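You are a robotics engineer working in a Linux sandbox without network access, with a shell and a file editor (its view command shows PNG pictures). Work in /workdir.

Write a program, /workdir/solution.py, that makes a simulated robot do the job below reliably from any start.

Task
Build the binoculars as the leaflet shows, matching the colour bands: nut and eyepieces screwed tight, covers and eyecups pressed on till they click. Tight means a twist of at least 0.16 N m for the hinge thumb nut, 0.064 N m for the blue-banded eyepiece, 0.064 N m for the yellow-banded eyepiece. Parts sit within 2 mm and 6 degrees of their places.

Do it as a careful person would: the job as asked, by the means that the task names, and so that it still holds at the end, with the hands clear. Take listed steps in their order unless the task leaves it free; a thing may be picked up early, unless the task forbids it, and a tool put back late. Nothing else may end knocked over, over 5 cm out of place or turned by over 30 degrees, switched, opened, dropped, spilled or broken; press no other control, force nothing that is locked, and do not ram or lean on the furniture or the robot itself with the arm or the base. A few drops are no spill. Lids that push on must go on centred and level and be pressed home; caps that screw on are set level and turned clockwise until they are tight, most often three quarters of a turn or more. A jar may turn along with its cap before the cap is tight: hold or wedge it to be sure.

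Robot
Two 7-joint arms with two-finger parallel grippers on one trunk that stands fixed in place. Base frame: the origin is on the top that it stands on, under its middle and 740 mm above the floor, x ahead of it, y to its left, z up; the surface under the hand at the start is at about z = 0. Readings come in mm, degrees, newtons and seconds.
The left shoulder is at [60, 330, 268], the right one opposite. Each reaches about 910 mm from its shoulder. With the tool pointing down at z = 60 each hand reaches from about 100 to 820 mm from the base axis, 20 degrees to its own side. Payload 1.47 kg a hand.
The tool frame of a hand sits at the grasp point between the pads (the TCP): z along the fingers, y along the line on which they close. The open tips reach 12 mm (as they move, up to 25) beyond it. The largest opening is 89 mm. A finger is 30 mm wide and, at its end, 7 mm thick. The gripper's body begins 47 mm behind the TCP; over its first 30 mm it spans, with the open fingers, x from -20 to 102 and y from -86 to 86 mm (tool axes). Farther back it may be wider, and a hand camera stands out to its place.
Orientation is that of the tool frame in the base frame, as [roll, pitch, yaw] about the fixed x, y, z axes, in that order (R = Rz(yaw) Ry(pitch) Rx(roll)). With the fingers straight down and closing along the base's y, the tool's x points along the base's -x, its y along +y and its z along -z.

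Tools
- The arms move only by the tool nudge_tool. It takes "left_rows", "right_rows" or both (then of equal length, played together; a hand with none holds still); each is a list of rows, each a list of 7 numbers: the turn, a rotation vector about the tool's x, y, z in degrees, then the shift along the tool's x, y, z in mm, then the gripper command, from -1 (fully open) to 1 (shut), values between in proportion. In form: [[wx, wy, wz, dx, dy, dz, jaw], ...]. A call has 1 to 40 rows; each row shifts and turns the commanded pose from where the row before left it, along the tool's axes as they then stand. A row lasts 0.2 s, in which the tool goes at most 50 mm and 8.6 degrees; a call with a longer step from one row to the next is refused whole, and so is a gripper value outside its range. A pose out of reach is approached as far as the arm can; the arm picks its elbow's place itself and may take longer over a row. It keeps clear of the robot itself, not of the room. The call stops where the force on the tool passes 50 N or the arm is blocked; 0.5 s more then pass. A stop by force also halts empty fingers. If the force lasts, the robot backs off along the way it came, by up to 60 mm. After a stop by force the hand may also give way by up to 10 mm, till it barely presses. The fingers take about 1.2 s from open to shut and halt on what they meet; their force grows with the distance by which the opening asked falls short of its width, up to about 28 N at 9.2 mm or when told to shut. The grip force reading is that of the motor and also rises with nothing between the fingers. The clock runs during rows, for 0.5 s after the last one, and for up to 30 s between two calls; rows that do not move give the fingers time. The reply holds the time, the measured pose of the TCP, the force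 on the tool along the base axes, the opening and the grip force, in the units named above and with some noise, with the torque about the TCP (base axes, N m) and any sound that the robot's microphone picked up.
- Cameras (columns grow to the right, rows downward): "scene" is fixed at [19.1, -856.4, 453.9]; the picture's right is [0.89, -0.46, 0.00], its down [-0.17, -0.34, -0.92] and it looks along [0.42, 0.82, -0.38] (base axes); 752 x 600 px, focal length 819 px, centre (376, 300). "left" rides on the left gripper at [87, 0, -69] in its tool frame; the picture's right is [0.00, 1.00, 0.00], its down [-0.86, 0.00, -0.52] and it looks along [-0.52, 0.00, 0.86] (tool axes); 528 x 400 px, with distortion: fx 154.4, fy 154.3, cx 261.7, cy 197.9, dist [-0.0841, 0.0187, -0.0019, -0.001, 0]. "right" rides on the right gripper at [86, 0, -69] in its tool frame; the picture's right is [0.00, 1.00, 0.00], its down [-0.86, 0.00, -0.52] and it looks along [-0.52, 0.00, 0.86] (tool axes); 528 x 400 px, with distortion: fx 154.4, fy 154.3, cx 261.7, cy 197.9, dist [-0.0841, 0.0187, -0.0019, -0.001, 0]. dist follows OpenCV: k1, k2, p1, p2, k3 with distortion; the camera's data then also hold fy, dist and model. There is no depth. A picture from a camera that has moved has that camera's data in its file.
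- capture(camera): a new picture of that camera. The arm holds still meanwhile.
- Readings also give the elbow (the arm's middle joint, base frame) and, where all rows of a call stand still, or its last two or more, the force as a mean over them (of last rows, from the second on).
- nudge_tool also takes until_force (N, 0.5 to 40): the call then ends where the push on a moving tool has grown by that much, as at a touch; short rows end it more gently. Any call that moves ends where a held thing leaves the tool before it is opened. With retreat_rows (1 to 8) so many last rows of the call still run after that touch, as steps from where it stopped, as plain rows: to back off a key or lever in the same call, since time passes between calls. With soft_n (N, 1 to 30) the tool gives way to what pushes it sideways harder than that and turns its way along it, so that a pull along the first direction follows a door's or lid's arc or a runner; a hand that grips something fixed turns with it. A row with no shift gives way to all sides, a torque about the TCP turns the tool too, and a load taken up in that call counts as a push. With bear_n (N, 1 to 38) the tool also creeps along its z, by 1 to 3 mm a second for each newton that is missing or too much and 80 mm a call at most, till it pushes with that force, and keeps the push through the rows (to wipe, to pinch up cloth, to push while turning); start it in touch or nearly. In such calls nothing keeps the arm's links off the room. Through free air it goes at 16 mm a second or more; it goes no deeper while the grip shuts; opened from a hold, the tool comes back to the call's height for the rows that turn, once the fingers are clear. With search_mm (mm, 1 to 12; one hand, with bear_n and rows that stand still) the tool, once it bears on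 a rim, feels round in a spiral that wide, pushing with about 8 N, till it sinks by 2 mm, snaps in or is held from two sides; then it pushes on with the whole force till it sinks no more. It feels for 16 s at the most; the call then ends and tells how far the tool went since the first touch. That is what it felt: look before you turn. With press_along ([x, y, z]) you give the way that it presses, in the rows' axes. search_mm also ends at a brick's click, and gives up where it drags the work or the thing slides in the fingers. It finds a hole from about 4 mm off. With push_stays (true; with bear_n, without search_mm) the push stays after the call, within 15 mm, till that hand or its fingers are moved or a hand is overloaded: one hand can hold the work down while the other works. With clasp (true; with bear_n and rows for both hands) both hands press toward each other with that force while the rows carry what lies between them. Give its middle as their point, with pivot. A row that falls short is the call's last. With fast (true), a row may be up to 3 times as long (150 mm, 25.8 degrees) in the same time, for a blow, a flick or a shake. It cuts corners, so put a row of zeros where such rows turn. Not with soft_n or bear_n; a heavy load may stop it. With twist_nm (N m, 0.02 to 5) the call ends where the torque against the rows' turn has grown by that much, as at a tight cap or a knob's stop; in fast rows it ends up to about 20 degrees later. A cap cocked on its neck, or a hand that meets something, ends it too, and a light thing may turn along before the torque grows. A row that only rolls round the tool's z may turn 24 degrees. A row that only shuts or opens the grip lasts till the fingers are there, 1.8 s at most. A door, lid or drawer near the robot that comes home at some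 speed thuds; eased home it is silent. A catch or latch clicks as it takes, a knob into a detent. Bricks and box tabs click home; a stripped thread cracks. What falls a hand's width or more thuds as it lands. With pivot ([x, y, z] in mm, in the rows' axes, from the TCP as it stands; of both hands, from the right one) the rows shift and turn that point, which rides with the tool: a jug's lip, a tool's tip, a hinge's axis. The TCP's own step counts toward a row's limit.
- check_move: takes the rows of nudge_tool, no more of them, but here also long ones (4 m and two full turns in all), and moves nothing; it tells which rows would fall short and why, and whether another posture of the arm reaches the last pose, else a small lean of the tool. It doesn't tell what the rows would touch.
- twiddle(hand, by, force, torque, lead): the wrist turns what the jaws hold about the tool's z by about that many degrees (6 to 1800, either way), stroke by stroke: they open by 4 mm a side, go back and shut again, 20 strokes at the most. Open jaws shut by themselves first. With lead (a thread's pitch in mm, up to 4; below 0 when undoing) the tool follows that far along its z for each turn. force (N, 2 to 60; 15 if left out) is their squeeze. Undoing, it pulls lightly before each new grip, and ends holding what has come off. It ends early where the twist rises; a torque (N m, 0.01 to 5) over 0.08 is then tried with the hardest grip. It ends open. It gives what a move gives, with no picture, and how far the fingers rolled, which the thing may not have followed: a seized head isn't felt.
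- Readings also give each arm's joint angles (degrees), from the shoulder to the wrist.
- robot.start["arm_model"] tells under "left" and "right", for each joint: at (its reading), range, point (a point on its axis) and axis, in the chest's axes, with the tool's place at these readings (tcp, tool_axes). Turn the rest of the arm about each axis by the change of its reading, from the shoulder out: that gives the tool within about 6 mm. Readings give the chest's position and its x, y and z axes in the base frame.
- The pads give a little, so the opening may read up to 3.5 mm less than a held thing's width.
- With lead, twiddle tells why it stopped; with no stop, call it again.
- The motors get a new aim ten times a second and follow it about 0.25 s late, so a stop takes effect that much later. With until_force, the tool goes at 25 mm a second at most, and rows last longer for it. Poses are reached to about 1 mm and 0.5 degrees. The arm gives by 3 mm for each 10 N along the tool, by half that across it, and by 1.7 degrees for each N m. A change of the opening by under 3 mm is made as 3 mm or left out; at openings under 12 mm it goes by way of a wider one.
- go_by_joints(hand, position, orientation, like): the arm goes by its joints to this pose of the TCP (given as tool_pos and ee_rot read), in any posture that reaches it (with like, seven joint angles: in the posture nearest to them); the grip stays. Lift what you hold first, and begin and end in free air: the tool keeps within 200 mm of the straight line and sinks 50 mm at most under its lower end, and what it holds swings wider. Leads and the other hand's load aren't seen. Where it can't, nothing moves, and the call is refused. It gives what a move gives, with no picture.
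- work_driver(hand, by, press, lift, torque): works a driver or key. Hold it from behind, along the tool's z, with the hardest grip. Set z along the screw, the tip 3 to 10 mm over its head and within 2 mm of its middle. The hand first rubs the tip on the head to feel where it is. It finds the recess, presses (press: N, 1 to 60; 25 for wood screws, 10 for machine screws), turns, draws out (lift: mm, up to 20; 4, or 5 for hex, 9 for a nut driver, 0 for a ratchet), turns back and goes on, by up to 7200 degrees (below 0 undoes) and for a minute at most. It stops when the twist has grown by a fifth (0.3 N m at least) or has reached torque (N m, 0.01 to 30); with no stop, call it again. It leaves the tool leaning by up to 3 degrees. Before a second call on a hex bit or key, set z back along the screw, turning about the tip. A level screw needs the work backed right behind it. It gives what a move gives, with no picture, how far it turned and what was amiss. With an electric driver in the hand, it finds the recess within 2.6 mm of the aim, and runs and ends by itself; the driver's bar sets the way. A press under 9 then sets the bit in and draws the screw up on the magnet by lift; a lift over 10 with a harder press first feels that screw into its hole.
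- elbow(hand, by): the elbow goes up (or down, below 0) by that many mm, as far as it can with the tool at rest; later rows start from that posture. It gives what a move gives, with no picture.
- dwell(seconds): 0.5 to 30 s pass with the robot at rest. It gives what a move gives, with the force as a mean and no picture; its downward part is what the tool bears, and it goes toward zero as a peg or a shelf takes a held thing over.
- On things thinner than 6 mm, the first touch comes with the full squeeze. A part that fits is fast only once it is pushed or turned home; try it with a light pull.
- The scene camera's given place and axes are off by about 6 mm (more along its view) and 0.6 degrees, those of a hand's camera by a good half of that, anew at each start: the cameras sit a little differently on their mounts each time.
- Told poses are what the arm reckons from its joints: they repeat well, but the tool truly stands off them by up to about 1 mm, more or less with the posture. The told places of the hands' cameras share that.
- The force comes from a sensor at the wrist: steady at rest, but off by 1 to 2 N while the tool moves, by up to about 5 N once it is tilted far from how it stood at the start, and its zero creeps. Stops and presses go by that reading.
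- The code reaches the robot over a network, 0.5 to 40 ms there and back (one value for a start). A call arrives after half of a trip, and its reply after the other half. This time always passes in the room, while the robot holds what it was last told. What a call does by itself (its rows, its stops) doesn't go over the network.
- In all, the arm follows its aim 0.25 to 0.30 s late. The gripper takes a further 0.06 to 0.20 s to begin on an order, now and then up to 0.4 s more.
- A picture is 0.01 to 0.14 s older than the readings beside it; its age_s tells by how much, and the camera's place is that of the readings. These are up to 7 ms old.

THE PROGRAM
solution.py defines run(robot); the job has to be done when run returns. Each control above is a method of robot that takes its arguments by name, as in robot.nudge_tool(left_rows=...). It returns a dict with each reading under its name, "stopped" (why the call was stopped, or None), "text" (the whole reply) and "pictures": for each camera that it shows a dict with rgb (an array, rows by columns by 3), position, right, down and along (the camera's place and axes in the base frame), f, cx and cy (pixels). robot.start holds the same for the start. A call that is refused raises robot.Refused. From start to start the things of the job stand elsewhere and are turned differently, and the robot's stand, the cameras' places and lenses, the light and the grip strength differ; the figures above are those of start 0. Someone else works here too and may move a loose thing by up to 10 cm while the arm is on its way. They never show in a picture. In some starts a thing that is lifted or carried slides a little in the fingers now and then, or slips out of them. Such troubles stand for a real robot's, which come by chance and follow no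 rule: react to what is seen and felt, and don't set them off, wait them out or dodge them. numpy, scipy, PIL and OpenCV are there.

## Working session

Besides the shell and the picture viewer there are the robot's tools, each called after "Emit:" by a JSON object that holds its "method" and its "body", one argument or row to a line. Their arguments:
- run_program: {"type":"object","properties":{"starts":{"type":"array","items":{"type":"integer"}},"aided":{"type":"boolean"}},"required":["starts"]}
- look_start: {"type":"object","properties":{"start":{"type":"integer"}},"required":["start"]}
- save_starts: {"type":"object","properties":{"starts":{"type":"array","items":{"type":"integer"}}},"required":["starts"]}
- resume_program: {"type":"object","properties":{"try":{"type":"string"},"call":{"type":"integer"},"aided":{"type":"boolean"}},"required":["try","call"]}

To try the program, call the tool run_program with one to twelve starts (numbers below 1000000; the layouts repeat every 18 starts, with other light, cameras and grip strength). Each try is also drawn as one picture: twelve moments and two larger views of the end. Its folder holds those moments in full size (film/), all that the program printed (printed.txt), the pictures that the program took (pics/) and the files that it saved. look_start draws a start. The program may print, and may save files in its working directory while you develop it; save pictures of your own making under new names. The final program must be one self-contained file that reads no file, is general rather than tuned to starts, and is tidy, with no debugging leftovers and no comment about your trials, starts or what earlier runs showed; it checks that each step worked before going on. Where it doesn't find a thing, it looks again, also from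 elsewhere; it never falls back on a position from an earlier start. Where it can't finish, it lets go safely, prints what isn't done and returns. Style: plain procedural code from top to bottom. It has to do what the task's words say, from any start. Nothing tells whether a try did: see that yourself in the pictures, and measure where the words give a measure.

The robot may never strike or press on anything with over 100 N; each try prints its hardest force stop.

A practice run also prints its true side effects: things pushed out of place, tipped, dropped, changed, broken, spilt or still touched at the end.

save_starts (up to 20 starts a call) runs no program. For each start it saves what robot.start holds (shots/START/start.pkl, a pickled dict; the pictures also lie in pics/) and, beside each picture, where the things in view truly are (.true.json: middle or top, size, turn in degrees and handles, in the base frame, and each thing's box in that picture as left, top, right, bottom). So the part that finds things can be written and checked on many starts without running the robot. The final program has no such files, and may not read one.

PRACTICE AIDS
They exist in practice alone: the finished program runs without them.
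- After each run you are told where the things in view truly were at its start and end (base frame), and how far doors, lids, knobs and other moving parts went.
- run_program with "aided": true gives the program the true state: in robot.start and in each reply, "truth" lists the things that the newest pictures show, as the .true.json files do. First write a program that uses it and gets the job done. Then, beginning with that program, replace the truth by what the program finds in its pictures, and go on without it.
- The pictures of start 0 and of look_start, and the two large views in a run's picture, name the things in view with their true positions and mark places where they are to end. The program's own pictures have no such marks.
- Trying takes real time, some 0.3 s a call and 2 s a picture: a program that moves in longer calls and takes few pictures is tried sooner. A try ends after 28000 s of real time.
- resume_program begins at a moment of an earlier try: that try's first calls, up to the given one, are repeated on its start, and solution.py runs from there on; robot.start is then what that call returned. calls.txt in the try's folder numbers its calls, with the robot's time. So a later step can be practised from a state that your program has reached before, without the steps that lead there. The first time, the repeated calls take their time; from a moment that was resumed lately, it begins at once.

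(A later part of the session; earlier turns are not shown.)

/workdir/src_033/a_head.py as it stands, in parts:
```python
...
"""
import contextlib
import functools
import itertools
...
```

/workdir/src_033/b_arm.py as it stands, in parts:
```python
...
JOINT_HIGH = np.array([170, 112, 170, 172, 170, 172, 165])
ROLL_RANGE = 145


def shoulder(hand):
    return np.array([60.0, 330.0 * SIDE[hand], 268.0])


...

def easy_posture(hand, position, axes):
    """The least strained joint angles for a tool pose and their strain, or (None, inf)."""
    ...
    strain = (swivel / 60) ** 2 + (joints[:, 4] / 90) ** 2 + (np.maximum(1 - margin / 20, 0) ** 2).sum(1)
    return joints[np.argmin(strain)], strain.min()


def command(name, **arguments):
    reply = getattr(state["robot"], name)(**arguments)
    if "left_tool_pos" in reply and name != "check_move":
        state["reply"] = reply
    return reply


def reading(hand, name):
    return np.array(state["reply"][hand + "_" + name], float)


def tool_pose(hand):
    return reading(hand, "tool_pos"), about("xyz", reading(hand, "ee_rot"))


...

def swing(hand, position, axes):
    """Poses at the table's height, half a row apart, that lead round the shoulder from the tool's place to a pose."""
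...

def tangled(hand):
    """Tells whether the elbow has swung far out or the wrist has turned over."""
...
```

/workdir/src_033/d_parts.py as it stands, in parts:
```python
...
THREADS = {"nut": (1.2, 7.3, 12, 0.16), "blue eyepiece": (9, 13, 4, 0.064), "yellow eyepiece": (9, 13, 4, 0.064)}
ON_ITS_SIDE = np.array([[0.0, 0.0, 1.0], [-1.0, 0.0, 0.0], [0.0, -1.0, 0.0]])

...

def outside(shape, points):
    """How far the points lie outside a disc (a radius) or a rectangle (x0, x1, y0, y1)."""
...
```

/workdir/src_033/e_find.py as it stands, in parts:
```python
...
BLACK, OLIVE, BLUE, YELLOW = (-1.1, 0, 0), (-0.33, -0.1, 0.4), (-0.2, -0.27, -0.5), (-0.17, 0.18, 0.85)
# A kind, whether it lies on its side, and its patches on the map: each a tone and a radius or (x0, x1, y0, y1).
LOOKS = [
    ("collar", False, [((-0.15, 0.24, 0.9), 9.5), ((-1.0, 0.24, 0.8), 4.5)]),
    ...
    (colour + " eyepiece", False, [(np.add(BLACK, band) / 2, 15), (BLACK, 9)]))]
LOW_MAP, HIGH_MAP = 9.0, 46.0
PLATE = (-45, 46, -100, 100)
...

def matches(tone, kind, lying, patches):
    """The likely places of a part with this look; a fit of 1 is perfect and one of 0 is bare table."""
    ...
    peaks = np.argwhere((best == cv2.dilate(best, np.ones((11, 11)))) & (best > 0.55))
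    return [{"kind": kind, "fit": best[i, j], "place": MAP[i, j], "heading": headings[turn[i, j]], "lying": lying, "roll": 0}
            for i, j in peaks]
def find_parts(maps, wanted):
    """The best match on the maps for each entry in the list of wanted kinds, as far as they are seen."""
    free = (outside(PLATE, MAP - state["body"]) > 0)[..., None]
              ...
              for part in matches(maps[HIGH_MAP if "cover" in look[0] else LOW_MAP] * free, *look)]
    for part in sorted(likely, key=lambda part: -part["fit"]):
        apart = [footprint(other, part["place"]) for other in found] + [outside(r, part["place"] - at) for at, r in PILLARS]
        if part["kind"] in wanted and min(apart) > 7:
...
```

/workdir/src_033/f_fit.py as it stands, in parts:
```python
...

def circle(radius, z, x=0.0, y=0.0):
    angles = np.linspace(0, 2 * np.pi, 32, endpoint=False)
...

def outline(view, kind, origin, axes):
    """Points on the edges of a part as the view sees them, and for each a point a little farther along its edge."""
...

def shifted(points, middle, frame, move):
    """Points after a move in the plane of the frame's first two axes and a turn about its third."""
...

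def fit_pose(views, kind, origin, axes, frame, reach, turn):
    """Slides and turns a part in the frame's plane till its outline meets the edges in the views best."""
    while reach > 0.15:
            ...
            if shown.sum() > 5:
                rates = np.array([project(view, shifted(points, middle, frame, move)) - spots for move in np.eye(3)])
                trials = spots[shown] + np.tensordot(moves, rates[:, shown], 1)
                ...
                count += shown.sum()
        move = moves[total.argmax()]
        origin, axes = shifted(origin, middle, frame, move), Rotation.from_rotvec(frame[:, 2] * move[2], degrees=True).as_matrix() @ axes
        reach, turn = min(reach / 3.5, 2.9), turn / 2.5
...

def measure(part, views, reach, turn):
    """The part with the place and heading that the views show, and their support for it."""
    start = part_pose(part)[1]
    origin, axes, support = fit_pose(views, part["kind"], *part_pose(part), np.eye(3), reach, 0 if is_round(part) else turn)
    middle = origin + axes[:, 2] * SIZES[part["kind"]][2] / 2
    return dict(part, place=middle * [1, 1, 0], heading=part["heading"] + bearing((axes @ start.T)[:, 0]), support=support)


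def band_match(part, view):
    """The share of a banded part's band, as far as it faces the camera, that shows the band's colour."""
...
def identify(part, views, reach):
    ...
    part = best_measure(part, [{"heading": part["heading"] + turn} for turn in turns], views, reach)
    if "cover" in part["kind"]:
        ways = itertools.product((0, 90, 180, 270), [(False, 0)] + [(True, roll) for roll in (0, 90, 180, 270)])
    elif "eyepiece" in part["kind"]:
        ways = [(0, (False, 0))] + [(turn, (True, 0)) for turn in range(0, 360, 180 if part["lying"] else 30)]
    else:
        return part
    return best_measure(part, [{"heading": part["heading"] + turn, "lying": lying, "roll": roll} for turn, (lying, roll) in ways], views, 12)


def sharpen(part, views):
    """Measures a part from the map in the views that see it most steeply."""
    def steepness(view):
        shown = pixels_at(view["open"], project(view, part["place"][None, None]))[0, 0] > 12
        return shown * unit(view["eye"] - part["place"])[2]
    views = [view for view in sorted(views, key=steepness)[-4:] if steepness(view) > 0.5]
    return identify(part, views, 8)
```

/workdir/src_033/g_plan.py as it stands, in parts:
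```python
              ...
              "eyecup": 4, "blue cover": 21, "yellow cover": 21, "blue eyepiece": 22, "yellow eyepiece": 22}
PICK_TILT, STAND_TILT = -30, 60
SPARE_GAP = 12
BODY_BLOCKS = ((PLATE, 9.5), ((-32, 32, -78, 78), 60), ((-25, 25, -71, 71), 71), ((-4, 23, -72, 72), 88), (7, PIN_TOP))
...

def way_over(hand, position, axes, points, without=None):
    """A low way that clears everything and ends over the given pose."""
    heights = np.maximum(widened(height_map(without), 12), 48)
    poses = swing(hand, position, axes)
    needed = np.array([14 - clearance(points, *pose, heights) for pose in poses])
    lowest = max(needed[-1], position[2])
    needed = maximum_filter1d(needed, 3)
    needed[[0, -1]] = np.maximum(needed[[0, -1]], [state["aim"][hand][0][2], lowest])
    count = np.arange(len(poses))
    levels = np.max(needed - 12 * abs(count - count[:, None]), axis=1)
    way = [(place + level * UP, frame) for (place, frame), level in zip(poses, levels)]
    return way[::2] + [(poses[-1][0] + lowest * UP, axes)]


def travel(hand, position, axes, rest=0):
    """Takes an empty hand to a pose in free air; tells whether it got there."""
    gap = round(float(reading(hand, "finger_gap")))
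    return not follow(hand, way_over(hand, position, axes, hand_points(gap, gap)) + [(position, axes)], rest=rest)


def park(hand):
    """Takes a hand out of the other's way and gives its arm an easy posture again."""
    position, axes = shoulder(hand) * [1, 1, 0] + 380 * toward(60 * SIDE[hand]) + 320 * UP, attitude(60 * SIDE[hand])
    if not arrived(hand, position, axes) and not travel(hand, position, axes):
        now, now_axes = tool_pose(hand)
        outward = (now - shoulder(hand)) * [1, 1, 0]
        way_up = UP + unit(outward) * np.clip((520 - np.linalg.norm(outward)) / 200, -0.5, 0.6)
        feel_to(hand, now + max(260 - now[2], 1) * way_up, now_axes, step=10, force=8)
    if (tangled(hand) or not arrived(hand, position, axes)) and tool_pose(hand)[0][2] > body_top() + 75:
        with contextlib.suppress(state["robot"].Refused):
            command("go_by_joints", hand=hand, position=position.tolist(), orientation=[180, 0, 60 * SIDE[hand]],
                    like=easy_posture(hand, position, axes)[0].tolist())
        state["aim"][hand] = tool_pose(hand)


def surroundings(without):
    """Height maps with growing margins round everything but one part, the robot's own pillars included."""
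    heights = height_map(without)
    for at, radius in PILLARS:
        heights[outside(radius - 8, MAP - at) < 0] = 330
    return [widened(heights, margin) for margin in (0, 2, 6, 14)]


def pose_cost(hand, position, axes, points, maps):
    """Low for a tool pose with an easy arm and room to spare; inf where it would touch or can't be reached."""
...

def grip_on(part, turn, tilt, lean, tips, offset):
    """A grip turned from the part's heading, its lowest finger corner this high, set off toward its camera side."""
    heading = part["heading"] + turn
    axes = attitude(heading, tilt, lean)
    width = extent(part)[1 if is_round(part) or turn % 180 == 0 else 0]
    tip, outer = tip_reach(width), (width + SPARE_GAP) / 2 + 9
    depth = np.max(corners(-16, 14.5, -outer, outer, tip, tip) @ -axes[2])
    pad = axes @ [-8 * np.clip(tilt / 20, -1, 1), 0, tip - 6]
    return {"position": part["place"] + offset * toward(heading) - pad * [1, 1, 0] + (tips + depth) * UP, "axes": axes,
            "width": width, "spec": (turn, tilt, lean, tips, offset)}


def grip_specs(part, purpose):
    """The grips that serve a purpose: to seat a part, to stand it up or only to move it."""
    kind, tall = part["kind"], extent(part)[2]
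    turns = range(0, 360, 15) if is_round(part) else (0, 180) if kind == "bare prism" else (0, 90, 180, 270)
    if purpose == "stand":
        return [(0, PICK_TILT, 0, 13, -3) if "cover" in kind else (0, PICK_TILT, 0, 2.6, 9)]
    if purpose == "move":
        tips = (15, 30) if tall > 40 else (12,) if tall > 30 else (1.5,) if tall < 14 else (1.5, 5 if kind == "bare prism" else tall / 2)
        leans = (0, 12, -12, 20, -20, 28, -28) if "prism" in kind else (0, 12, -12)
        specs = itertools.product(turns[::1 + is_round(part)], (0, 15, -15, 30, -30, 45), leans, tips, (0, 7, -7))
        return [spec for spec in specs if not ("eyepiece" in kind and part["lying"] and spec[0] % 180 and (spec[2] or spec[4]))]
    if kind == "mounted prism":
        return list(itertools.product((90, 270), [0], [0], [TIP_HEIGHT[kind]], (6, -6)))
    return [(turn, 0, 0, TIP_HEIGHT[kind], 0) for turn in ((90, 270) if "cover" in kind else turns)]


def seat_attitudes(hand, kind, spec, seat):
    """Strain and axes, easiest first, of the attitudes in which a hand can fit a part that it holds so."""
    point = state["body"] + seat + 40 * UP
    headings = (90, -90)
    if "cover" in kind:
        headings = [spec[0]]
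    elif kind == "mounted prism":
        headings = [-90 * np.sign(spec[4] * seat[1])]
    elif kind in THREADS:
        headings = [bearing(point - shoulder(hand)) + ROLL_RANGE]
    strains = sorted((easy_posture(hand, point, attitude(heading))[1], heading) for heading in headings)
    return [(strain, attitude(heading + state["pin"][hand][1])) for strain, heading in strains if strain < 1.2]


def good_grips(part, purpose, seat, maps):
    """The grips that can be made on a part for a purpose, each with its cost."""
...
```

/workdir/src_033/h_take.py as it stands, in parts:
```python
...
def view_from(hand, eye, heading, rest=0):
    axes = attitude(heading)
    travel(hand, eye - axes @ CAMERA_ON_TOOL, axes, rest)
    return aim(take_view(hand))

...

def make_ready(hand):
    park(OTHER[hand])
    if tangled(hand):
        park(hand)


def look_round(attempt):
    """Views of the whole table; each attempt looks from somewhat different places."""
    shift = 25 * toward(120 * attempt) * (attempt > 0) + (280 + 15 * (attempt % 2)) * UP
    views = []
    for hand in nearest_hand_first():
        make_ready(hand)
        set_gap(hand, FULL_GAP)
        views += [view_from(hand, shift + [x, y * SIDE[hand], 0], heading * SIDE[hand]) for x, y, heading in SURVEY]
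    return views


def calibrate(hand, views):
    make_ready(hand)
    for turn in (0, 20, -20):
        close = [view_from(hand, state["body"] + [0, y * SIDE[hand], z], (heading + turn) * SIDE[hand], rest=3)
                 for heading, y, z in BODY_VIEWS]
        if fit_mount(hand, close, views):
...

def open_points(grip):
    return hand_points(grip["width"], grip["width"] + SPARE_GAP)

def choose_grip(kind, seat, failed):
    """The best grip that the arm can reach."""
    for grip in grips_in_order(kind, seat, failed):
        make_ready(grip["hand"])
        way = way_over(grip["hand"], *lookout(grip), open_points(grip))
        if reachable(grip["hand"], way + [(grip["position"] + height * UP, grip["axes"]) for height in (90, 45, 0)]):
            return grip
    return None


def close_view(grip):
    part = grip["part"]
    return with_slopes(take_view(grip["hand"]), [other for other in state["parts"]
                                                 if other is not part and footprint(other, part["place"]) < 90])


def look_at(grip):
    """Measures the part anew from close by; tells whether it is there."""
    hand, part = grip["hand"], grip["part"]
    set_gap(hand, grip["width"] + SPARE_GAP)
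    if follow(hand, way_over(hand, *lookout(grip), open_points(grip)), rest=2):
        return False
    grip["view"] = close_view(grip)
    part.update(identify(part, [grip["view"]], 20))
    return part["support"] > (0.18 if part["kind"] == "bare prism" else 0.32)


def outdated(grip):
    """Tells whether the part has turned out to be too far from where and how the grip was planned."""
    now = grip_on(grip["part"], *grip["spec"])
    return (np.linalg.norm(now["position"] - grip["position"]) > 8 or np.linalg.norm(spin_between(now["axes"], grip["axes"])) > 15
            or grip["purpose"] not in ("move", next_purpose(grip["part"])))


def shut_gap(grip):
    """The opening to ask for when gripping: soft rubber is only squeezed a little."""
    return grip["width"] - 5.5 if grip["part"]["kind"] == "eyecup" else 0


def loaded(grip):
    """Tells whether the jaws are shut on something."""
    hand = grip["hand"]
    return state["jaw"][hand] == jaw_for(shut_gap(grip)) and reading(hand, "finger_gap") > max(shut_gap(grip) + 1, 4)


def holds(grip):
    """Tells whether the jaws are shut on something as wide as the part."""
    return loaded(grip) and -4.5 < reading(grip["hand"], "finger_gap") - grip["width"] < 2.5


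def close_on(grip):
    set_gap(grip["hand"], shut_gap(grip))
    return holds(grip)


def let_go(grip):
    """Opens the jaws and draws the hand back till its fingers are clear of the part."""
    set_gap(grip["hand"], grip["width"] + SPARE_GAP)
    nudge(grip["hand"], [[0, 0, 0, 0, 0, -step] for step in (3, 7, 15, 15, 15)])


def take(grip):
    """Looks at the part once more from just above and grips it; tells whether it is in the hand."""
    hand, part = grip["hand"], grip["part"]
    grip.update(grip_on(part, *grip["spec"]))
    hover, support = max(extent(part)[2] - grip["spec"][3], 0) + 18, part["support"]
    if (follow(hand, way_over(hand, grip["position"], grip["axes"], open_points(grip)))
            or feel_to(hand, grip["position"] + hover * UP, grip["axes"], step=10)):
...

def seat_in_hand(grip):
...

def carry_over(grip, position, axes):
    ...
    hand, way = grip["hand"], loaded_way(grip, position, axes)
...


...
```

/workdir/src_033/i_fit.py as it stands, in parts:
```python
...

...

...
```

```bash
cd /workdir; cat > /tmp/p1.py <<'E'
import sys; sys.path.insert(0,'/workdir/tools')
from ed import *
B='/workdir/src/b_arm.py'
rep(B,'''ROLL_RANGE = 145
''','''ROLL_RANGE = 145
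# Balls on the tool that stand for hand and wrist (x, y, z, radius), and the columns that they keep clear of
# (x, y toward the hand's own side, height, radius): the trunk, the arm's own base and the other arm.
BALLS = np.array([[0, 0, 0, 36], [0, 0, -80, 59], [0, 0, -165, 45], [0, 0, -247, 56], [75, 0, -85, 20]])
COLUMNS = np.array([[0, 0, 122, 34], [60, 330, 300, 72], [60, -330, 500, 80]])
''')
rep(B,'''def easy_posture(''','''def robot_room(hand, position, axes):
    """About how far the hand and its wrist stay from the rest of the robot."""
    offsets = (position + BALLS[:, None, :3] @ axes.T) * [1, SIDE[hand], 1] - COLUMNS[:, :3]
    offsets[..., 2] = np.maximum(offsets[..., 2], 0)
    return (np.linalg.norm(offsets, axis=-1) - COLUMNS[:, 3] - BALLS[:, 3:]).min()


def easy_posture(''')
rep(B,"return joints[np.argmin(strain)], strain.min()","return joints[np.argmin(strain)], strain.min() + max(1 - robot_room(hand, position, axes) / 45, 0) ** 2")
sub(B,'def command(','def reading(','''def command(name, **arguments):
    """Calls the robot, keeps its readings and counts the catches heard to take; a refused call counts as stopped."""
    try:
        reply = getattr(state["robot"], name)(**arguments)
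    except state["robot"].Refused as refusal:
        return dict(state["reply"], stopped=str(refusal))
    if "left_tool_pos" in reply and name != "check_move":
        state["reply"] = reply
    heard = " ".join(line for line in reply["text"].splitlines() if line.startswith("heard"))
    state["clicks"] += heard.count("snap") - heard.count("pop")
    return reply


''')
sub(B,'def swing(','def tangled(','''def swing(hand, position, axes, detour):
    """Poses at the table's height, half a row apart, that lead round the shoulder from the tool's place to a pose.

    The detour takes the hand upright through the middle of its reach.
    """
    joints = easy_posture(hand, position, axes)[0]
    knots = []
    for (point, frame), roll in ((state["aim"][hand], reading(hand, "joint angles")[6]),
                                 ((position, axes), 0.0 if joints is None else joints[6])):
        offset = point - shoulder(hand)
        heading, tilt, lean = angles_of(frame)
        twist = roll * SIDE[hand] + wrap(heading - bearing(offset) - roll * SIDE[hand])
        knots.append(np.array([np.hypot(*offset[:2]), bearing(offset), twist, tilt, lean]))
    if detour:
        radius, azimuth, twist = np.mean(knots, axis=0)[:3]
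        knots.insert(1, np.array([np.clip(radius, 350, 450), SIDE[hand] * max(SIDE[hand] * azimuth, -50), twist, 0, 0]))
    marks = knots[:1]
    for first, last in zip(knots, knots[1:]):
        change = last - first
        length = np.hypot(change[0], np.radians(change[1]) * max(first[0], last[0]))
        count = int(max(length / 37, np.linalg.norm([change[1] + change[2], *change[3:]]) / 7.9)) + 1
        marks += list(np.linspace(first, last, 2 * count + 1)[1:])
    return [(shoulder(hand) * [1, 1, 0] + radius * toward(azimuth), attitude(azimuth + twist, tilt, lean))
            for radius, azimuth, twist, tilt, lean in marks]


def reachable(hand, poses):
    poses = poses[:-4:len(poses) // 30 + 1] + poses[-4:]
    rows = [[*map(float, row), state["jaw"][hand]] for row in rows_through(hand, poses)]
    reply = command("check_move", **{hand + "_rows": rows})
    return not reply.get("stopped") and hand + " hand would fall short" not in reply


''')
A='/workdir/src/a_head.py'
rep(A,'import contextlib\n','')
D='/workdir/src/d_parts.py'
sub(D,'ON_ITS_SIDE','def outside(','''# How far a part's top is pitched toward its heading: upright, on its side, or a cover on its neck and an edge.
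STANDING, LYING, TIPPED = 0, 90, 140


def circle(radius, z, x=0.0, y=0.0):
    angles = np.linspace(0, 2 * np.pi, 32, endpoint=False)
    return np.c_[x + radius * np.cos(angles), y + radius * np.sin(angles), np.full(32, z)]


def drum(radius, z0, z1, x=0.0, y=0.0):
    return np.vstack([circle(radius, z0, x, y), circle(radius, z1, x, y)])


def cover_solids(side):
    posts = [np.vstack([drum(5, 0, 50, x, y), circle(2, 54, x, y)]) for x in (-24.6, 24.6) for y in (-24, 24)]
    return [np.vstack(posts), drum(15.3, 54, 71, -10.9, -9.6 * side)]


def prism_side(y):
    return np.vstack([corners(-21, 21, y, y, 0, 2), corners(-3, 3, y, y, 20, 20)])


EYEPIECE = [drum(10.4, 0, 6), drum(11.2, 6, 20), drum(11.9, 20, 36)]
# What shows of each part is the outline of some convex solids, and rims: loops that may lie within it.
SOLIDS = {
    "collar": [drum(9, 0, 14)], "red ring": [drum(14, 0, 10)], "nut": [np.vstack([circle(11.8, 12), circle(10.7, 14)])],
    "mounted prism": [corners(-21, 21, -11, 11, 0, 20)], "bare prism": [prism_side(10.2)],
    "blue cover": cover_solids(1), "yellow cover": cover_solids(-1),
    "blue eyepiece": EYEPIECE, "yellow eyepiece": EYEPIECE,
    "dioptre ring": [drum(17, 0, 9)], "eyecup": [drum(17.1, 0, 18)],
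}
RIMS = {"collar": [circle(4.6, 14)], "red ring": [circle(4.6, 10)], "dioptre ring": [circle(12.8, 9)],
        "bare prism": [prism_side(-10.2)]}


def is_round(part):
    return part["pitch"] == STANDING and SIZES[part["kind"]][0] == SIZES[part["kind"]][1]


@functools.cache
def bounds(kind, pitch, roll):
    """Opposite corners of the box round a part that is rolled about its own axis and then pitched."""
    length, width, height = SIZES[kind]
    points = np.vstack(SOLIDS[kind]) if pitch else corners(-length / 2, length / 2, -width / 2, width / 2, 0, height)
    points = points @ about("zy", [roll, pitch]).T
    return points.min(0), points.max(0)


def extent(part):
    """A part's size on the table: along its heading, across it and upward."""
    low, high = bounds(part["kind"], part["pitch"], part["roll"])
    return high - low


def part_pose(part):
    """Origin and axes of a part on the table."""
    middle = bounds(part["kind"], part["pitch"], part["roll"])[0] + extent(part) * [0.5, 0.5, 0]
    turn = about("z", part["heading"])
    return part["place"] - turn @ middle, turn @ about("zy", [part["roll"], part["pitch"]])


''')
F='/workdir/src/f_fit.py'
sub(F,'def circle(','def outline(','')
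rep(F,"move = moves[total.argmax()]","move = moves[np.argmax(total - 1e-6 * abs(moves).sum(1))]")
sub(F,'def measure(','def band_match(','''def measure(part, views, reach, turn):
    """The part with the place and heading that the views show, and their support for it."""
    start, start_axes = part_pose(part)
    origin, axes, support = fit_pose(views, part["kind"], start, start_axes, reach, 0 if is_round(part) else turn)
    spin = axes @ start_axes.T
    return dict(part, place=origin + spin @ (part["place"] - start), heading=part["heading"] + bearing(spin[:, 0]), support=support)


''')
sub(F,'def shifted(','def fit_pose(','''def shifted(points, middle, move):
    """Points after a move over the table: along x, along y and a turn about their middle."""
    return (points - middle) @ about("z", move[2]).T + middle + move * [1, 1, 0]


''')
rep(F,"def fit_pose(views, kind, origin, axes, frame, reach, turn):","def fit_pose(views, kind, origin, axes, reach, turn):")
rep(F,"in the frame's plane till","on the table till")
rep(F,"shifted(points, middle, frame, move)) - spots","shifted(points, middle, move)) - spots")
rep(F,"shifted(origin, middle, frame, move), Rotation.from_rotvec(frame[:, 2] * move[2], degrees=True).as_matrix() @ axes",'shifted(origin, middle, move), about("z", move[2]) @ axes')
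sub(F,'''    if "cover" in part["kind"]:
        ways''',None,'''    if "cover" in part["kind"]:
        rests = [(STANDING, 0), (TIPPED, 0), (TIPPED, 270 if "blue" in part["kind"] else 90)] + [(LYING, roll) for roll in (0, 90, 180, 270)]
        ways = itertools.product((0, 90, 180, 270), rests)
    elif "eyepiece" in part["kind"]:
        ways = [(0, (STANDING, 0))] + [(turn, (LYING, 0)) for turn in range(0, 360, 180 if part["pitch"] else 30)]
    else:
        return part
    return best_measure(part, [{"heading": part["heading"] + turn, "pitch": pitch, "roll": roll} for turn, (pitch, roll) in ways], views, 12)


def sharpen(part, views):
    """Measures a part from the map in the views that see it most steeply and freely."""
    def worth(view):
        margin = pixels_at(view["open"], project(view, part["place"][None, None]))[0, 0]
        return (margin > 4) * (0.8 + 0.2 * (margin > 12)) * unit(view["eye"] - part["place"])[2]
    return identify(part, [view for view in sorted(views, key=worth)[-4:] if worth(view) > 0.5], 8)
''')
Ef='/workdir/src/e_find.py'
s=open(Ef).read(); a=s.index('LOOKS = ['); b=s.index('LOW_MAP, HIGH')
s=s[:a]+s[a:b].replace('False','STANDING').replace('True','LYING')+s[b:]
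s=s.replace("whether it lies on its side","its pitch").replace("def matches(tone, kind, lying, patches)","def matches(tone, kind, pitch, patches)").replace('"lying": lying','"pitch": pitch')
open(Ef,'w').write(s)
rep(Ef,'''    for part in sorted(likely, key=lambda part: -part["fit"]):
''','''    for part in likely:
        part["fit"] -= 0.1 * sum(kind == part["kind"] and np.linalg.norm(place - part["place"]) < 25 for kind, place in state["misses"])
    for part in sorted(likely, key=lambda part: -part["fit"]):
''')
rep(Ef,'''    """The best match on the maps for each entry in the list of wanted kinds, as far as they are seen."""''','''    """The best match on the maps for each entry in the list of wanted kinds; places that proved empty count for less."""''')
E
python3 /tmp/p1.py; grep -n "lying\|frame\b.*fit_pose\|fit_pose" src/*.py | cut -c1-170; grep -n "circle\|drum" src/f_mount.py | head
```

```text
src/f_fit.py:54:def fit_pose(views, kind, origin, axes, reach, turn):
src/f_fit.py:81:    origin, axes, support = fit_pose(views, part["kind"], start, start_axes, reach, 0 if is_round(part) else turn)
src/g_plan.py:117:        return [spec for spec in specs if not ("eyepiece" in kind and part["lying"] and spec[0] % 180 and (spec[2] or spec[4]))]
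src/g_plan.py:153:    return "stand" if part["lying"] else "seat"
src/g_plan.py:181:            lying = part["lying"] and not standing
src/g_plan.py:182:            there = dict(part, place=place, heading=bearing(axes @ own_axes[:, 2 * lying]), lying=lying)
src/i_fit.py:165:            state["fitted"].append({"kind": kind, "place": state["body"] + seat - sunk * UP, "lying": False,
13:    lens = circle(7.7, 0)
```

```bash
cd /workdir; cat > /tmp/p2.py <<'E'
import sys; sys.path.insert(0,'/workdir/tools')
from ed import *
rep('/workdir/src/e_find.py','''"pitch": pitch, "roll": 0}
            for i, j in peaks]''','''"pitch": pitch,
             "roll": 270 * (pitch == LYING)} for i, j in peaks]''')
G='/workdir/src/g_plan.py'
rep(G,'PICK_TILT, STAND_TILT = -30, 60\n','')
sub(G,'def way_over(','def surroundings(','''def way_over(hand, position, axes, points, without=None):
    """A low way that clears everything, is easy on the arm and ends over the given pose."""
    heights = np.maximum(widened(height_map(without), 12), 48)
    ways = []
    for detour in (False, True):
        poses = swing(hand, position, axes, detour)
        needed = np.array([14 - clearance(points, *pose, heights) for pose in poses])
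        lowest = max(needed[-1], position[2])
        needed = maximum_filter1d(needed, 3)
        needed[[0, -1]] = np.maximum(needed[[0, -1]], [state["aim"][hand][0][2], lowest])
        count = np.arange(len(poses))
        levels = np.max(needed - 12 * abs(count - count[:, None]), axis=1)
        way = [(place + level * UP, frame) for (place, frame), level in zip(poses, levels)][::2]
        strain = max([0.6] + [easy_posture(hand, *pose)[1] for pose in way[1:-1]])
        ways.append((strain + 0.15 * detour, way + [(poses[-1][0] + lowest * UP, axes)]))
    return min(ways, key=lambda way: way[0])[1]


def empty_way(hand, position, axes):
    gap = round(float(reading(hand, "finger_gap")))
    return way_over(hand, position, axes, hand_points(gap, gap))


def get_clear(hand):
    """Lifts a hand that can't swing away, by the first of some gentle ways that its arm can make."""
    now, axes = tool_pose(hand)
    outward = 90 * unit((now - shoulder(hand)) * [1, 1, 0])
    ways = [[(now + 50 * UP + drift / 6, axes), (now + max(270 - now[2], 50) * UP + drift, frame)]
            for frame in (attitude(angles_of(axes)[0]), axes)
            for drift in (0 * UP, outward, -outward, 90 * toward(0), 90 * toward(60 * SIDE[hand]))]
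    follow(hand, next((way for way in ways if reachable(hand, way)), ways[0]), step=10, until_force=8)


def park(hand):
    """Takes a hand out of the other's way and gives its arm an easy posture again; tells whether it is out of the way."""
    position, axes = shoulder(hand) * [1, 1, 0] + 380 * toward(60 * SIDE[hand]) + 320 * UP, attitude(60 * SIDE[hand])
    for _ in range(3):
        if arrived(hand, position, axes) and not tangled(hand):
            break
        way = empty_way(hand, position, axes)
        if not arrived(hand, position, axes) and (not reachable(hand, way) or follow(hand, way)):
            get_clear(hand)
        if (tangled(hand) or not arrived(hand, position, axes)) and tool_pose(hand)[0][2] > body_top() + 75:
            command("go_by_joints", hand=hand, position=position.tolist(), orientation=[180, 0, 60 * SIDE[hand]],
                    like=easy_posture(hand, position, axes)[0].tolist())
            state["aim"][hand] = tool_pose(hand)
    return tool_pose(hand)[0][1] * SIDE[hand] > 500


''')
sub(G,'def surroundings(','def pose_cost(','''def surroundings(without):
    """Height maps with growing margins round everything but one part, the robot's own pillars included."""
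    heights = height_map(without)
    for at, radius in PILLARS:
        heights[outside(radius - 8, MAP - at) < 0] = 330 if any(at) else 130
    return [widened(heights, margin) for margin in (0, 2, 6, 14)]


''')
sub(G,'def grip_on(','def seat_attitudes(','''def grip_on(part, turn, tilt, lean, tips, offset):
    """A grip turned from the part's heading, its lowest finger corner this high, set off toward its camera side."""
    heading = part["heading"] + turn
    axes = attitude(heading, tilt, lean)
    width = extent(part)[1 if is_round(part) or turn % 180 == 0 else 0]
    tip, outer = tip_reach(width), (width + SPARE_GAP) / 2 + 9
    depth = np.max(corners(-16, 14.5, -outer, outer, tip, tip) @ -axes[2])
    pad = axes @ [-8 * np.clip(tilt / 20, -1, 1), 0, tip - 6]
    return {"position": part["place"] + offset * toward(heading) - pad * [1, 1, 0] + (tips + depth) * UP, "axes": axes,
            "width": width, "gap": width + SPARE_GAP, "spec": (turn, tilt, lean, tips, offset)}


def shove_on(part, turn, tilt, lean, tips, course):
    """The pose from which shut fingers push a part along the table, on a course that is counted from its heading."""
    axes, ahead = attitude(part["heading"] + course + turn, tilt, lean), toward(part["heading"] + course)
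    length, width, height = extent(part)
    rear = length / 2 if is_round(part) else abs(toward(course)) @ [length / 2, width / 2, 0]
    points = hand_points(0, 0) @ axes.T
    lift = tips - points[:, 2].min()
    lead = np.max(points[points[:, 2] + lift < height + 3] @ ahead)
    aside = np.cross(UP, ahead) * (np.cross(UP, ahead) @ axes[:, 2]) * tip_reach(0)
    return {"position": part["place"] - (rear + 4 + lead) * ahead - aside + lift * UP, "axes": axes, "ahead": ahead,
            "width": 0, "gap": 0, "spec": (turn, tilt, lean, tips, course)}


def replanned(grip):
    """The grip's pose for the place at which its part is now known to be."""
    return (shove_on if grip["purpose"] == "shove" else grip_on)(grip["part"], *grip["spec"])


def open_points(grip):
    return hand_points(grip["width"], grip["gap"])


def grip_specs(part, purpose):
    """The grips that serve a purpose: to seat a part, to turn it toward upright or only to move it."""
    kind, tall = part["kind"], extent(part)[2]
    turns = range(0, 360, 15) if is_round(part) else (0, 180) if kind == "bare prism" else (0, 90, 180, 270)
    if purpose == "turn" and part["pitch"] == TIPPED:
        return [(0, tilt, 0, 24, -5) for tilt in (-25, -10, 5)]
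    if purpose == "turn":
        return [(0, -30, 0, 13, -3) if "cover" in kind else (0, -30, 0, 2.6, 9)]
    if purpose == "move":
        tips = (15, 30) if tall > 40 else (12,) if tall > 30 else (1.5,) if tall < 14 else (1.5, 5 if kind == "bare prism" else tall / 2)
        leans = (0, 12, -12, 20, -20) if "prism" in kind else (0, 12, -12)
        specs = itertools.product(turns[::1 + is_round(part)], (0, 15, -15, 30, -30, 45), leans, tips, (0, 7, -7))
        return [spec for spec in specs if not (part["pitch"] and spec[0] % 180 and (spec[2] or spec[4] or part["pitch"] == TIPPED))]
    if kind == "mounted prism":
        return list(itertools.product((90, 270), [0], [0], [TIP_HEIGHT[kind]], (6, -6)))
    return [(turn, 0, 0, TIP_HEIGHT[kind], 0) for turn in ((90, 270) if "cover" in kind else turns)]


''')
sub(G,'def good_grips(',None,'''def good_grips(part, purpose, seat, maps, plain=False):
    """The grips that can be made on a part for a purpose, each with its cost; plain ones neither lean nor are set off."""
    grips = []
    for spec, hand in itertools.product(grip_specs(part, purpose), SIDE):
        if plain and (spec[2] or spec[4]):
            continue
        grip = dict(grip_on(part, *spec), hand=hand, purpose=purpose, part=part)
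        cost = pose_cost(hand, grip["position"], grip["axes"], open_points(grip), maps)
        if cost < np.inf and purpose == "seat":
            cost += min([strain for strain, _ in seat_attitudes(hand, part["kind"], spec, seat)], default=np.inf)
        if purpose == "move":
            cost += 2 + abs(spec[1]) / 40 + (spec[2] / 16) ** 2 + abs(spec[4]) / 20 + 1.5 * (grip["width"] > 65)
        if cost < np.inf:
            grips.append(dict(grip, cost=cost + np.linalg.norm(grip["position"] - shoulder(hand)) / 1500))
    return grips


def next_purpose(part):
    return "turn" if part["pitch"] else "seat"


def good_shoves(part, seat, maps):
    """The ways to push a cramped part to where it can be gripped, each with its cost."""
    shoves, tall = [], extent(part)[2] > 30
    courses = (0, 180) if "eyepiece" in part["kind"] and part["pitch"] else range(0, 360, 45)
    for course, stroke in itertools.product(courses, (45, 85)):
        ahead = toward(part["heading"] + course)
        path = [dict(part, place=part["place"] + share * stroke * ahead) for share in (0.3, 0.65, 1)]
        if any(maps[0][footprint(there, MAP) < margin].max(initial=0) > 0 for there, margin in zip(path, (-3, -2, 1))):
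            continue
        grips = good_grips(path[-1], next_purpose(part), seat, maps) + good_grips(path[-1], "move", seat, maps, plain=True)
        then = min([grip["cost"] for grip in grips], default=np.inf)
        specs = itertools.product((0, 90, 180, 270), (0, 15, -15, 30, -30, 45), (0, 15, -15, 28, -28), (2, 11), SIDE)
        for *spec, hand in specs if then < 3.2 else ():
            if spec[3] > extent(part)[2] - 6:
                continue
            shove = dict(shove_on(part, *spec, course), hand=hand, purpose="shove", part=part, stroke=stroke)
            if shove["axes"][:, 2] @ ahead < (0.2 if tall else -0.3):
                continue
            cost = max(pose_cost(hand, shove["position"] + share * stroke * ahead, shove["axes"], open_points(shove), maps)
                       for share in (0, 0.5, 1))
            cost += 2.5 + then / 5 + (abs(spec[1]) + abs(spec[2])) / 100 + spec[3] / 40 + 0.3 * (course % 90 > 0 and not is_round(part))
            if cost < np.inf:
                shoves.append(dict(shove, cost=cost + np.linalg.norm(shove["position"] - shoulder(hand)) / 1500))
    return shoves


def grips_in_order(kind, seat, failed):
    """All grips on the loose parts of a kind, best first; moving and shoving come in where the others are poor."""
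    def cost(grip):
        return grip["cost"] + sum(0.15 * (old["hand"] == grip["hand"]) + 0.2 * (old["purpose"] == grip["purpose"])
                                  + 0.4 * (old["spec"] == grip["spec"]) for old in failed)
    parts = [(part, surroundings(part)) for part in state["parts"] if part["kind"] == kind]
    grips = []
    for stage, limit in enumerate((2.2, 3.3, np.inf)):
        for part, maps in parts:
            grips += good_shoves(part, seat, maps) if stage == 2 else good_grips(part, (next_purpose(part), "move")[stage], seat, maps)
        grips.sort(key=cost)
        while grips and cost(grips[0]) < limit:
            yield grips.pop(0)


def free_spots(grip, seat):
    """Yields tool poses that set a held part down where its next grip is easy, with the part as it then is."""
    hand, part = grip["hand"], grip["part"]
    pitch = part["pitch"] if grip["purpose"] != "turn" else LYING if part["pitch"] == TIPPED else STANDING
    tilt = grip["spec"][1] + part["pitch"] - pitch
    maps, (origin, own_axes) = surroundings(part), grip["held"]
    room = cv2.distanceTransform(np.uint8(maps[0] == 0), cv2.DIST_L2, 5)[::10, ::10] * MAP_STEP
    places = MAP[::10, ::10]
    usable = (room > max(extent(part)[:2]) / 2 + 35) & (abs(places[..., 1] - state["body"][1] / 4) < 450) & (places[..., 0] > 150)
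    radius = np.linalg.norm((places - shoulder(hand))[..., :2], axis=-1)
    effort = (abs(radius - 400 - 1.7 * max(tilt, 0)) + np.linalg.norm(places - part["place"], axis=-1) / 3
              + 3 * np.maximum(110 - room, 0))
    for twists in ((0, 30, -30, 55, -55), (80, -80, 105, -105, 135, -135)):
        for place in places[usable][np.argsort(effort[usable])][:250]:
            for twist in twists:
                axes = attitude(bearing(place - shoulder(hand)) + twist, tilt)
                there = dict(part, place=place, pitch=pitch, roll=part["roll"] * (pitch > 0),
                             heading=bearing(axes @ own_axes[:, 2 * (pitch > 0)]))
                position = part_pose(there)[0] - axes @ origin
                if (pose_cost(hand, position + UP, axes, open_points(grip), maps) < 0.7
                        and easy_posture(hand, position + 90 * UP, axes)[1] < 0.8
                        and any(grip["cost"] < 1.2 for grip in good_grips(there, next_purpose(there), seat, maps))):
                    yield position, axes, there
                    break
''')
H='/workdir/src/h_take.py'
rep(H,"    travel(hand, eye - axes @ CAMERA_ON_TOOL, axes, rest)\n","    position = eye - axes @ CAMERA_ON_TOOL\n    follow(hand, empty_way(hand, position, axes) + [(position, axes)], rest=rest)\n")
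sub(H,'def make_ready(','def calibrate(','''def make_ready(hand):
    """Gives a hand the table to itself; tells whether the other one is out of its way."""
    alone = park(OTHER[hand])
    if tangled(hand) and alone:
        park(hand)
    return alone


def look_round(attempt):
    """Views of the whole table; each attempt looks from somewhat different places."""
    shift = 25 * toward(120 * attempt) * (attempt > 0) + (280 + 15 * (attempt % 2)) * UP
    views = []
    for hand in nearest_hand_first():
        if tool_pose(hand)[0][2] < 200:
            get_clear(hand)
        if make_ready(hand):
            set_gap(hand, FULL_GAP)
            views += [view_from(hand, shift + [x, y * SIDE[hand], 0], heading * SIDE[hand]) for x, y, heading in SURVEY]
    return views


''')
sub(H,'def open_points(','def close_view(','''def choose_grip(kind, seat, failed):
    """The best grip that the arm can reach; those much like one that it couldn't are passed over."""
    blocked = []
    for grip in grips_in_order(kind, seat, failed):
        if any(old["hand"] == grip["hand"] and np.linalg.norm(old["position"] - grip["position"]) < 15
               and np.linalg.norm(spin_between(old["axes"], grip["axes"])) < 10 for old in blocked):
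            continue
        way = [(grip["position"] + height * UP, grip["axes"]) for height in (90, 45, 0)]
        if grip["purpose"] == "shove":
            way.append((grip["position"] + grip["stroke"] * grip["ahead"], grip["axes"]))
        if make_ready(grip["hand"]) and reachable(grip["hand"], way_over(grip["hand"], *lookout(grip), open_points(grip)) + way):
            return grip
        blocked.append(grip)
        if len(blocked) > 80:
            break
    return None


''')
rep(H,'''    set_gap(hand, grip["width"] + SPARE_GAP)
    if follow(''','''    set_gap(hand, grip["gap"])
    if follow(''')
rep(H,'''    return part["support"] > (0.18 if part["kind"] == "bare prism" else 0.32)
''','''    seen = part["support"] > (0.18 if part["kind"] == "bare prism" else 0.32)
    if not seen:
        state["misses"].append((part["kind"], part["place"]))
    return seen
''')
sub(H,'def outdated(','def seat_in_hand(','''def outdated(grip):
    """Tells whether the part has turned out to be too far from where and how the grip was planned."""
    now = replanned(grip)
    return (np.linalg.norm(now["position"] - grip["position"]) > 8 or np.linalg.norm(spin_between(now["axes"], grip["axes"])) > 15
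            or grip["part"]["pitch"] != grip["pitch"])


def shut_gap(grip):
    """The opening to ask for when gripping: soft rubber is only squeezed a little."""
    return grip["width"] - 10 if grip["part"]["kind"] == "eyecup" else 0


def loaded(grip):
    """Tells whether the jaws are shut on something."""
    return reading(grip["hand"], "finger_gap") > 4 and reading(grip["hand"], "grasp_force") > 2.5


def holds(grip):
    """Tells whether the jaws are shut on something as wide as the part."""
    excess = reading(grip["hand"], "finger_gap") - grip["width"]
    return loaded(grip) and (-10 if shut_gap(grip) else -4.5) < excess < 2.5 + abs(grip["spec"][2]) / 2


def close_on(grip):
    set_gap(grip["hand"], shut_gap(grip))
    return holds(grip)


def let_go(grip):
    """Opens the jaws and lifts the hand till its fingers are clear of the part."""
    hand = grip["hand"]
    set_gap(hand, grip["gap"])
    nudge(hand, [np.r_[0, 0, 0, step * state["aim"][hand][1][2]] for step in (3, 7, 15, 15, 15)])


def shove(grip):
    """Pushes a part along the table with the shut fingers; tells whether it got well on."""
    grip.update(replanned(grip))
    hand, position, axes, ahead = (grip[key] for key in ("hand", "position", "axes", "ahead"))
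    if follow(hand, way_over(hand, position, axes, open_points(grip))):
        return False
    if not feel_to(hand, position, axes):
        feel_to(hand, position + (grip["stroke"] + 4) * ahead, axes, force=5)
    gone = (tool_pose(hand)[0] - position) @ ahead - 4
    grip["part"]["place"] = grip["part"]["place"] + max(gone, 0) * ahead
    position = state["aim"][hand][0] - 4 * ahead * (gone > 0)
    follow(hand, [(position, axes), (position + (extent(grip["part"])[2] + 25) * UP, axes)], step=15)
    return gone > 15


def take(grip):
    """Looks at the part once more from just above and grips it; tells whether it is in the hand."""
    hand, part = grip["hand"], grip["part"]
    grip.update(replanned(grip))
    hover, support = max(extent(part)[2] - grip["spec"][3], 0) + 18, part["support"]
    if (follow(hand, way_over(hand, grip["position"], grip["axes"], open_points(grip)))
            or feel_to(hand, grip["position"] + hover * UP, grip["axes"], step=10)):
        return False
    part.update(measure(part, [grip["view"], close_view(grip)], 2.5, 4))
    grip.update(replanned(grip))
    if part["support"] < 0.65 * support or feel_to(hand, grip["position"] + (hover - 12) * UP, grip["axes"]):
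        return False
    feel_to(hand, grip["position"], grip["axes"], step=3)
    if tool_pose(hand)[0][2] > grip["position"][2] + 2.5 or not close_on(grip):
        let_go(grip)
        return False
    grip["held"] = seat_in_hand(grip)
    return True


''')
rep(H,'''    grip["view"] = close_view(grip)
''','''    grip.update(view=close_view(grip), pitch=part["pitch"])
''')
sub(H,'def carry_over(',None,'''def carry_over(grip, position, axes):
    """Carries the held part till it hangs over a pose that the arm can reach; tells whether it got there."""
    hand, way = grip["hand"], loaded_way(grip, position, axes)
    lift = way[0][0][2] - tool_pose(hand)[0][2]
    if not reachable(hand, way + [(position, axes)]) or lift > 8 and rise(hand, min(lift, 15)):
        return False
    return not follow(hand, way, rest=2) and loaded(grip)


def put_down(grip, seat):
    """Sets the held part down on a free spot, else where it was; tells whether the list of parts has its place."""
    hand, part = grip["hand"], grip["part"]
    spots = itertools.chain(itertools.islice(free_spots(grip, seat), 0, 90, 3), [(grip["position"], grip["axes"], part)])
    for position, axes, there in spots:
        if carry_over(grip, position, axes):
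            if not feel_to(hand, position + 11 * UP, axes):
                feel_to(hand, position - 8 * UP, axes, step=1, force=2.5)
            if tool_pose(hand)[0][2] < position[2] + 18 and loaded(grip):
                in_order, grip["moved"] = holds(grip), there is not part
                let_go(grip)
                part.update(there)
                return in_order
        if not loaded(grip):
            return False
    position, axes = tool_pose(hand)
    feel_to(hand, position * [1, 1, 0], axes, step=2, force=2.5)
    let_go(grip)
    return False
''')
I='/workdir/src/i_fit.py'
rep(I,'''else 3 if "cover" in kind else 1.8''','''else 3 if "cover" in kind else 1.1 if kind == "nut" else 1.8''')
sub(I,'def push(','def fit_held(','''def push(hand, force, clicks):
    """Pushes straight down in stages, giving way sideways, up to a force or till so many catches have taken."""
    start = reading(hand, "wrist_force")
    for _ in range(16):
        load = reading(hand, "wrist_force") - start
        if load[2] > force or state["clicks"] >= clicks:
            break
        down = min(2.0, (force + 2 - load[2]) / 3.3)
        shift = tool_pose(hand)[1].T @ np.r_[np.clip(load[:2] / 5, -1, 1), -down]
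        nudge(hand, [np.r_[0, 0, 0, shift / 2]] * 2)
    load = reading(hand, "wrist_force") - start
    nudge(hand, [np.r_[0, 0, 0, tool_pose(hand)[1].T @ (load / [20, 20, 11])]] * 3)


def touch_top(hand, point, headings, gap):
    """Rests the finger tips on the top of a fitted part; gives how much higher than the point that is."""
    position = point + tip_reach(gap) * UP
    axes = attitude(min(headings, key=lambda heading: easy_posture(hand, position, attitude(heading))[1]
                        + abs(wrap(heading - angles_of(tool_pose(hand)[1])[0])) / 360))
    set_gap(hand, gap)
    way = empty_way(hand, position, axes)
    if reachable(hand, way) and not follow(hand, way) and not feel_to(hand, position + 5 * UP, axes, step=3):
        feel_to(hand, position - 6 * UP, axes, step=1, force=2.5)
    return tool_pose(hand)[0][2] - position[2]


def back_off(hand):
    position, axes = tool_pose(hand)
    for _ in range(2):
        if not follow(hand, [(position + 3 * UP, axes), (position + 45 * UP, axes)], step=15):
            break


def has_catch(kind):
    return "cover" in kind or kind == "eyecup"


def press_home(hand, kind, seat, clicks):
    """Presses a cover or an eyecup down with the finger tips."""
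    side = np.sign(seat[1])
    top, headings, gap = (52, (41 * side, 221 * side), 45) if "cover" in kind else (18, (90, -90), 24)
    if abs(touch_top(hand, seat_point(hand, seat) + top * UP, headings, gap)) < 4:
        push(hand, 40, clicks)
    back_off(hand)


def fasten(grip, seat, zero, clicks):
    """Screws or presses a seated part home as its kind needs, and leaves it; tells whether that worked."""
    hand, kind = grip["hand"], grip["part"]["kind"]
    if kind in THREADS:
        if not screw_tight(grip, zero):
            return False
        let_go(grip)
        height = touch_top(hand, seat_point(hand, seat) + (SIZES[kind][2] - THREADS[kind][1]) * UP, range(0, 360, 30), 14)
        back_off(hand)
        return height < 2.5
    if has_catch(kind):
        push(hand, 18 if "cover" in kind else 5, clicks)
    let_go(grip)
    for _ in range(3):
        if state["clicks"] < clicks:
            press_home(hand, kind, seat, clicks)
    return state["clicks"] >= clicks


def take_back(grip, position, axes):
    """Grips a doubtful part again and pulls lightly: a loose one comes off, and one that is fast is left."""
    hand = grip["hand"]
    if not holds(grip):
        set_gap(hand, grip["gap"])
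        if not follow(hand, empty_way(hand, position, axes)) and not feel_to(hand, position + 2 * UP, axes, step=3):
            close_on(grip)
    fast = holds(grip) and feel_to(hand, position + 15 * UP, axes, step=1, force=3)
    if fast or not holds(grip):
        let_go(grip)
    return fast


''')
sub(I,'def fit_held(',None,'''def fit_held(grip, seat, entry):
    """Brings the held part to its seat and fastens it there; tells whether that worked."""
    hand, kind = grip["hand"], grip["part"]["kind"]
    for _, axes in seat_attitudes(hand, kind, grip["spec"], seat):
        position = seat_point(hand, seat) - axes @ grip["held"][0]
        if holds(grip) and carry_over(grip, position, axes) and holds(grip):
            break
    else:
        return False
    zero, clicks = reading(hand, "moment")[2], state["clicks"] + has_catch(kind)
    if not feel_in(grip, position, axes, entry - seat[2]):
        return False
    position = tool_pose(hand)[0]
    return fasten(grip, seat, zero, clicks) or take_back(grip, position, axes) and kind not in THREADS


def do_step(kind, seat, entry):
    """Fits a part of this kind, shoving, moving or turning it first where needed; tells whether it is in place."""
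    failed, looks, changes = [], 0, 0
    for _ in range(26):
        grip = choose_grip(kind, seat, failed)
        seen = grip is not None and look_at(grip)
        changes = changes + 1 if seen and outdated(grip) else 0
        if changes in (1, 2):
            continue
        known = False
        if seen and not changes and grip["purpose"] == "shove":
            known = grip["moved"] = shove(grip)
        elif seen and not changes and take(grip):
            if grip["purpose"] == "seat" and fit_held(grip, seat, entry):
                state["parts"] = [part for part in state["parts"] if part is not grip["part"]]
                sunk = THREADS[kind][1] if kind in THREADS else 0
                state["fitted"].append({"kind": kind, "place": state["body"] + seat - sunk * UP, "pitch": STANDING, "roll": 0,
                                        "heading": 90 * (kind == "bare prism"), "hand": grip["hand"]})
                return True
            known = loaded(grip) and put_down(grip, seat)
        if grip and not (known and grip["moved"] and grip["purpose"] != "seat"):
            failed.append(grip)
        if not known:
            looks, changes = looks + 1, 0
            if looks > 7:
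                break
            take_stock(look_round(looks))
    return False


def press_sprung_catches():
    """Presses covers and eyecups once more where one of them was heard to spring open."""
    catches = [(part["hand"], kind, np.array(seat)) for part, (kind, seat, _) in zip(state["fitted"], STEPS) if has_catch(kind)]
    for hand, kind, seat in catches:
        if state["clicks"] < len(catches) and make_ready(hand):
            press_home(hand, kind, seat, len(catches))


def run(robot):
    state.update(robot=robot, reply=robot.start, jaw=dict.fromkeys(SIDE, -1.0), mount_error=dict.fromkeys(SIDE, np.zeros(6)),
                 body=np.zeros(3), pin={}, parts=[], fitted=[], misses=[], clicks=0,
                 furniture=np.clip(2.4 * (MAP[..., 0] - 390), 140, 272))
    state.update(aim={hand: tool_pose(hand) for hand in SIDE}, mount={hand: nominal_mount(hand) for hand in SIDE})
    if get_bearings():
        for kind, seat, entry in STEPS:
            if not do_step(kind, np.array(seat, float), entry):
                break
        press_sprung_catches()
    for hand in nearest_hand_first():
        park(hand)
    missing = [kind for kind, _, _ in STEPS[len(state["fitted"]):]]
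    print("Not fitted: " + ", ".join(missing) if missing else "The binoculars are built.")
''')
Dv='/workdir/tools/dev.py'
rep(Dv,"""{' lying' + str(o.get('roll')) if o['lying'] else ''}""","""{' p%d r%d' % (o['pitch'], o['roll']) if o['pitch'] else ''}""")
rep(Dv,"put_down feel_in","put_down shove get_clear press_home feel_in")
rep(Dv,"""    if name == 'capture':
""","""    if name in ('capture', 'check_move') and 'heard' in r.get('text', ''): note('      HEARD in', name, [l for l in r['text'].split('\\n') if 'heard' in l])
    if name == 'capture':
""")
rep(Dv,"state.update(pickle.load(open(RESUME, 'rb')), robot=robot, reply=robot.start);","state.update(misses=[], clicks=0); state.update(pickle.load(open(RESUME, 'rb')), robot=robot, reply=robot.start); [p.update(pitch=90 * p['lying'], roll=(p.get('roll', 0) + 270) % 360 * p['lying'], hand='left') for p in state['parts'] + state['fitted'] if 'pitch' not in p];")
rep(Dv,"> 2300 and","> 2900 and")
E
python3 /tmp/p2.py; grep -n "travel(\|lying\|SPARE_GAP" src/*.py | cut -c1-150; ./mk.sh; python3 -m pyflakes solution.py 2>&1 | head
```

```text
src/g_plan.py:8:SPARE_GAP = 12
src/g_plan.py:113:    tip, outer = tip_reach(width), (width + SPARE_GAP) / 2 + 9
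src/g_plan.py:117:            "width": width, "gap": width + SPARE_GAP, "spec": (turn, tilt, lean, tips, offset)}
1568 solution.py
python3.13: No module named pyflakes
```

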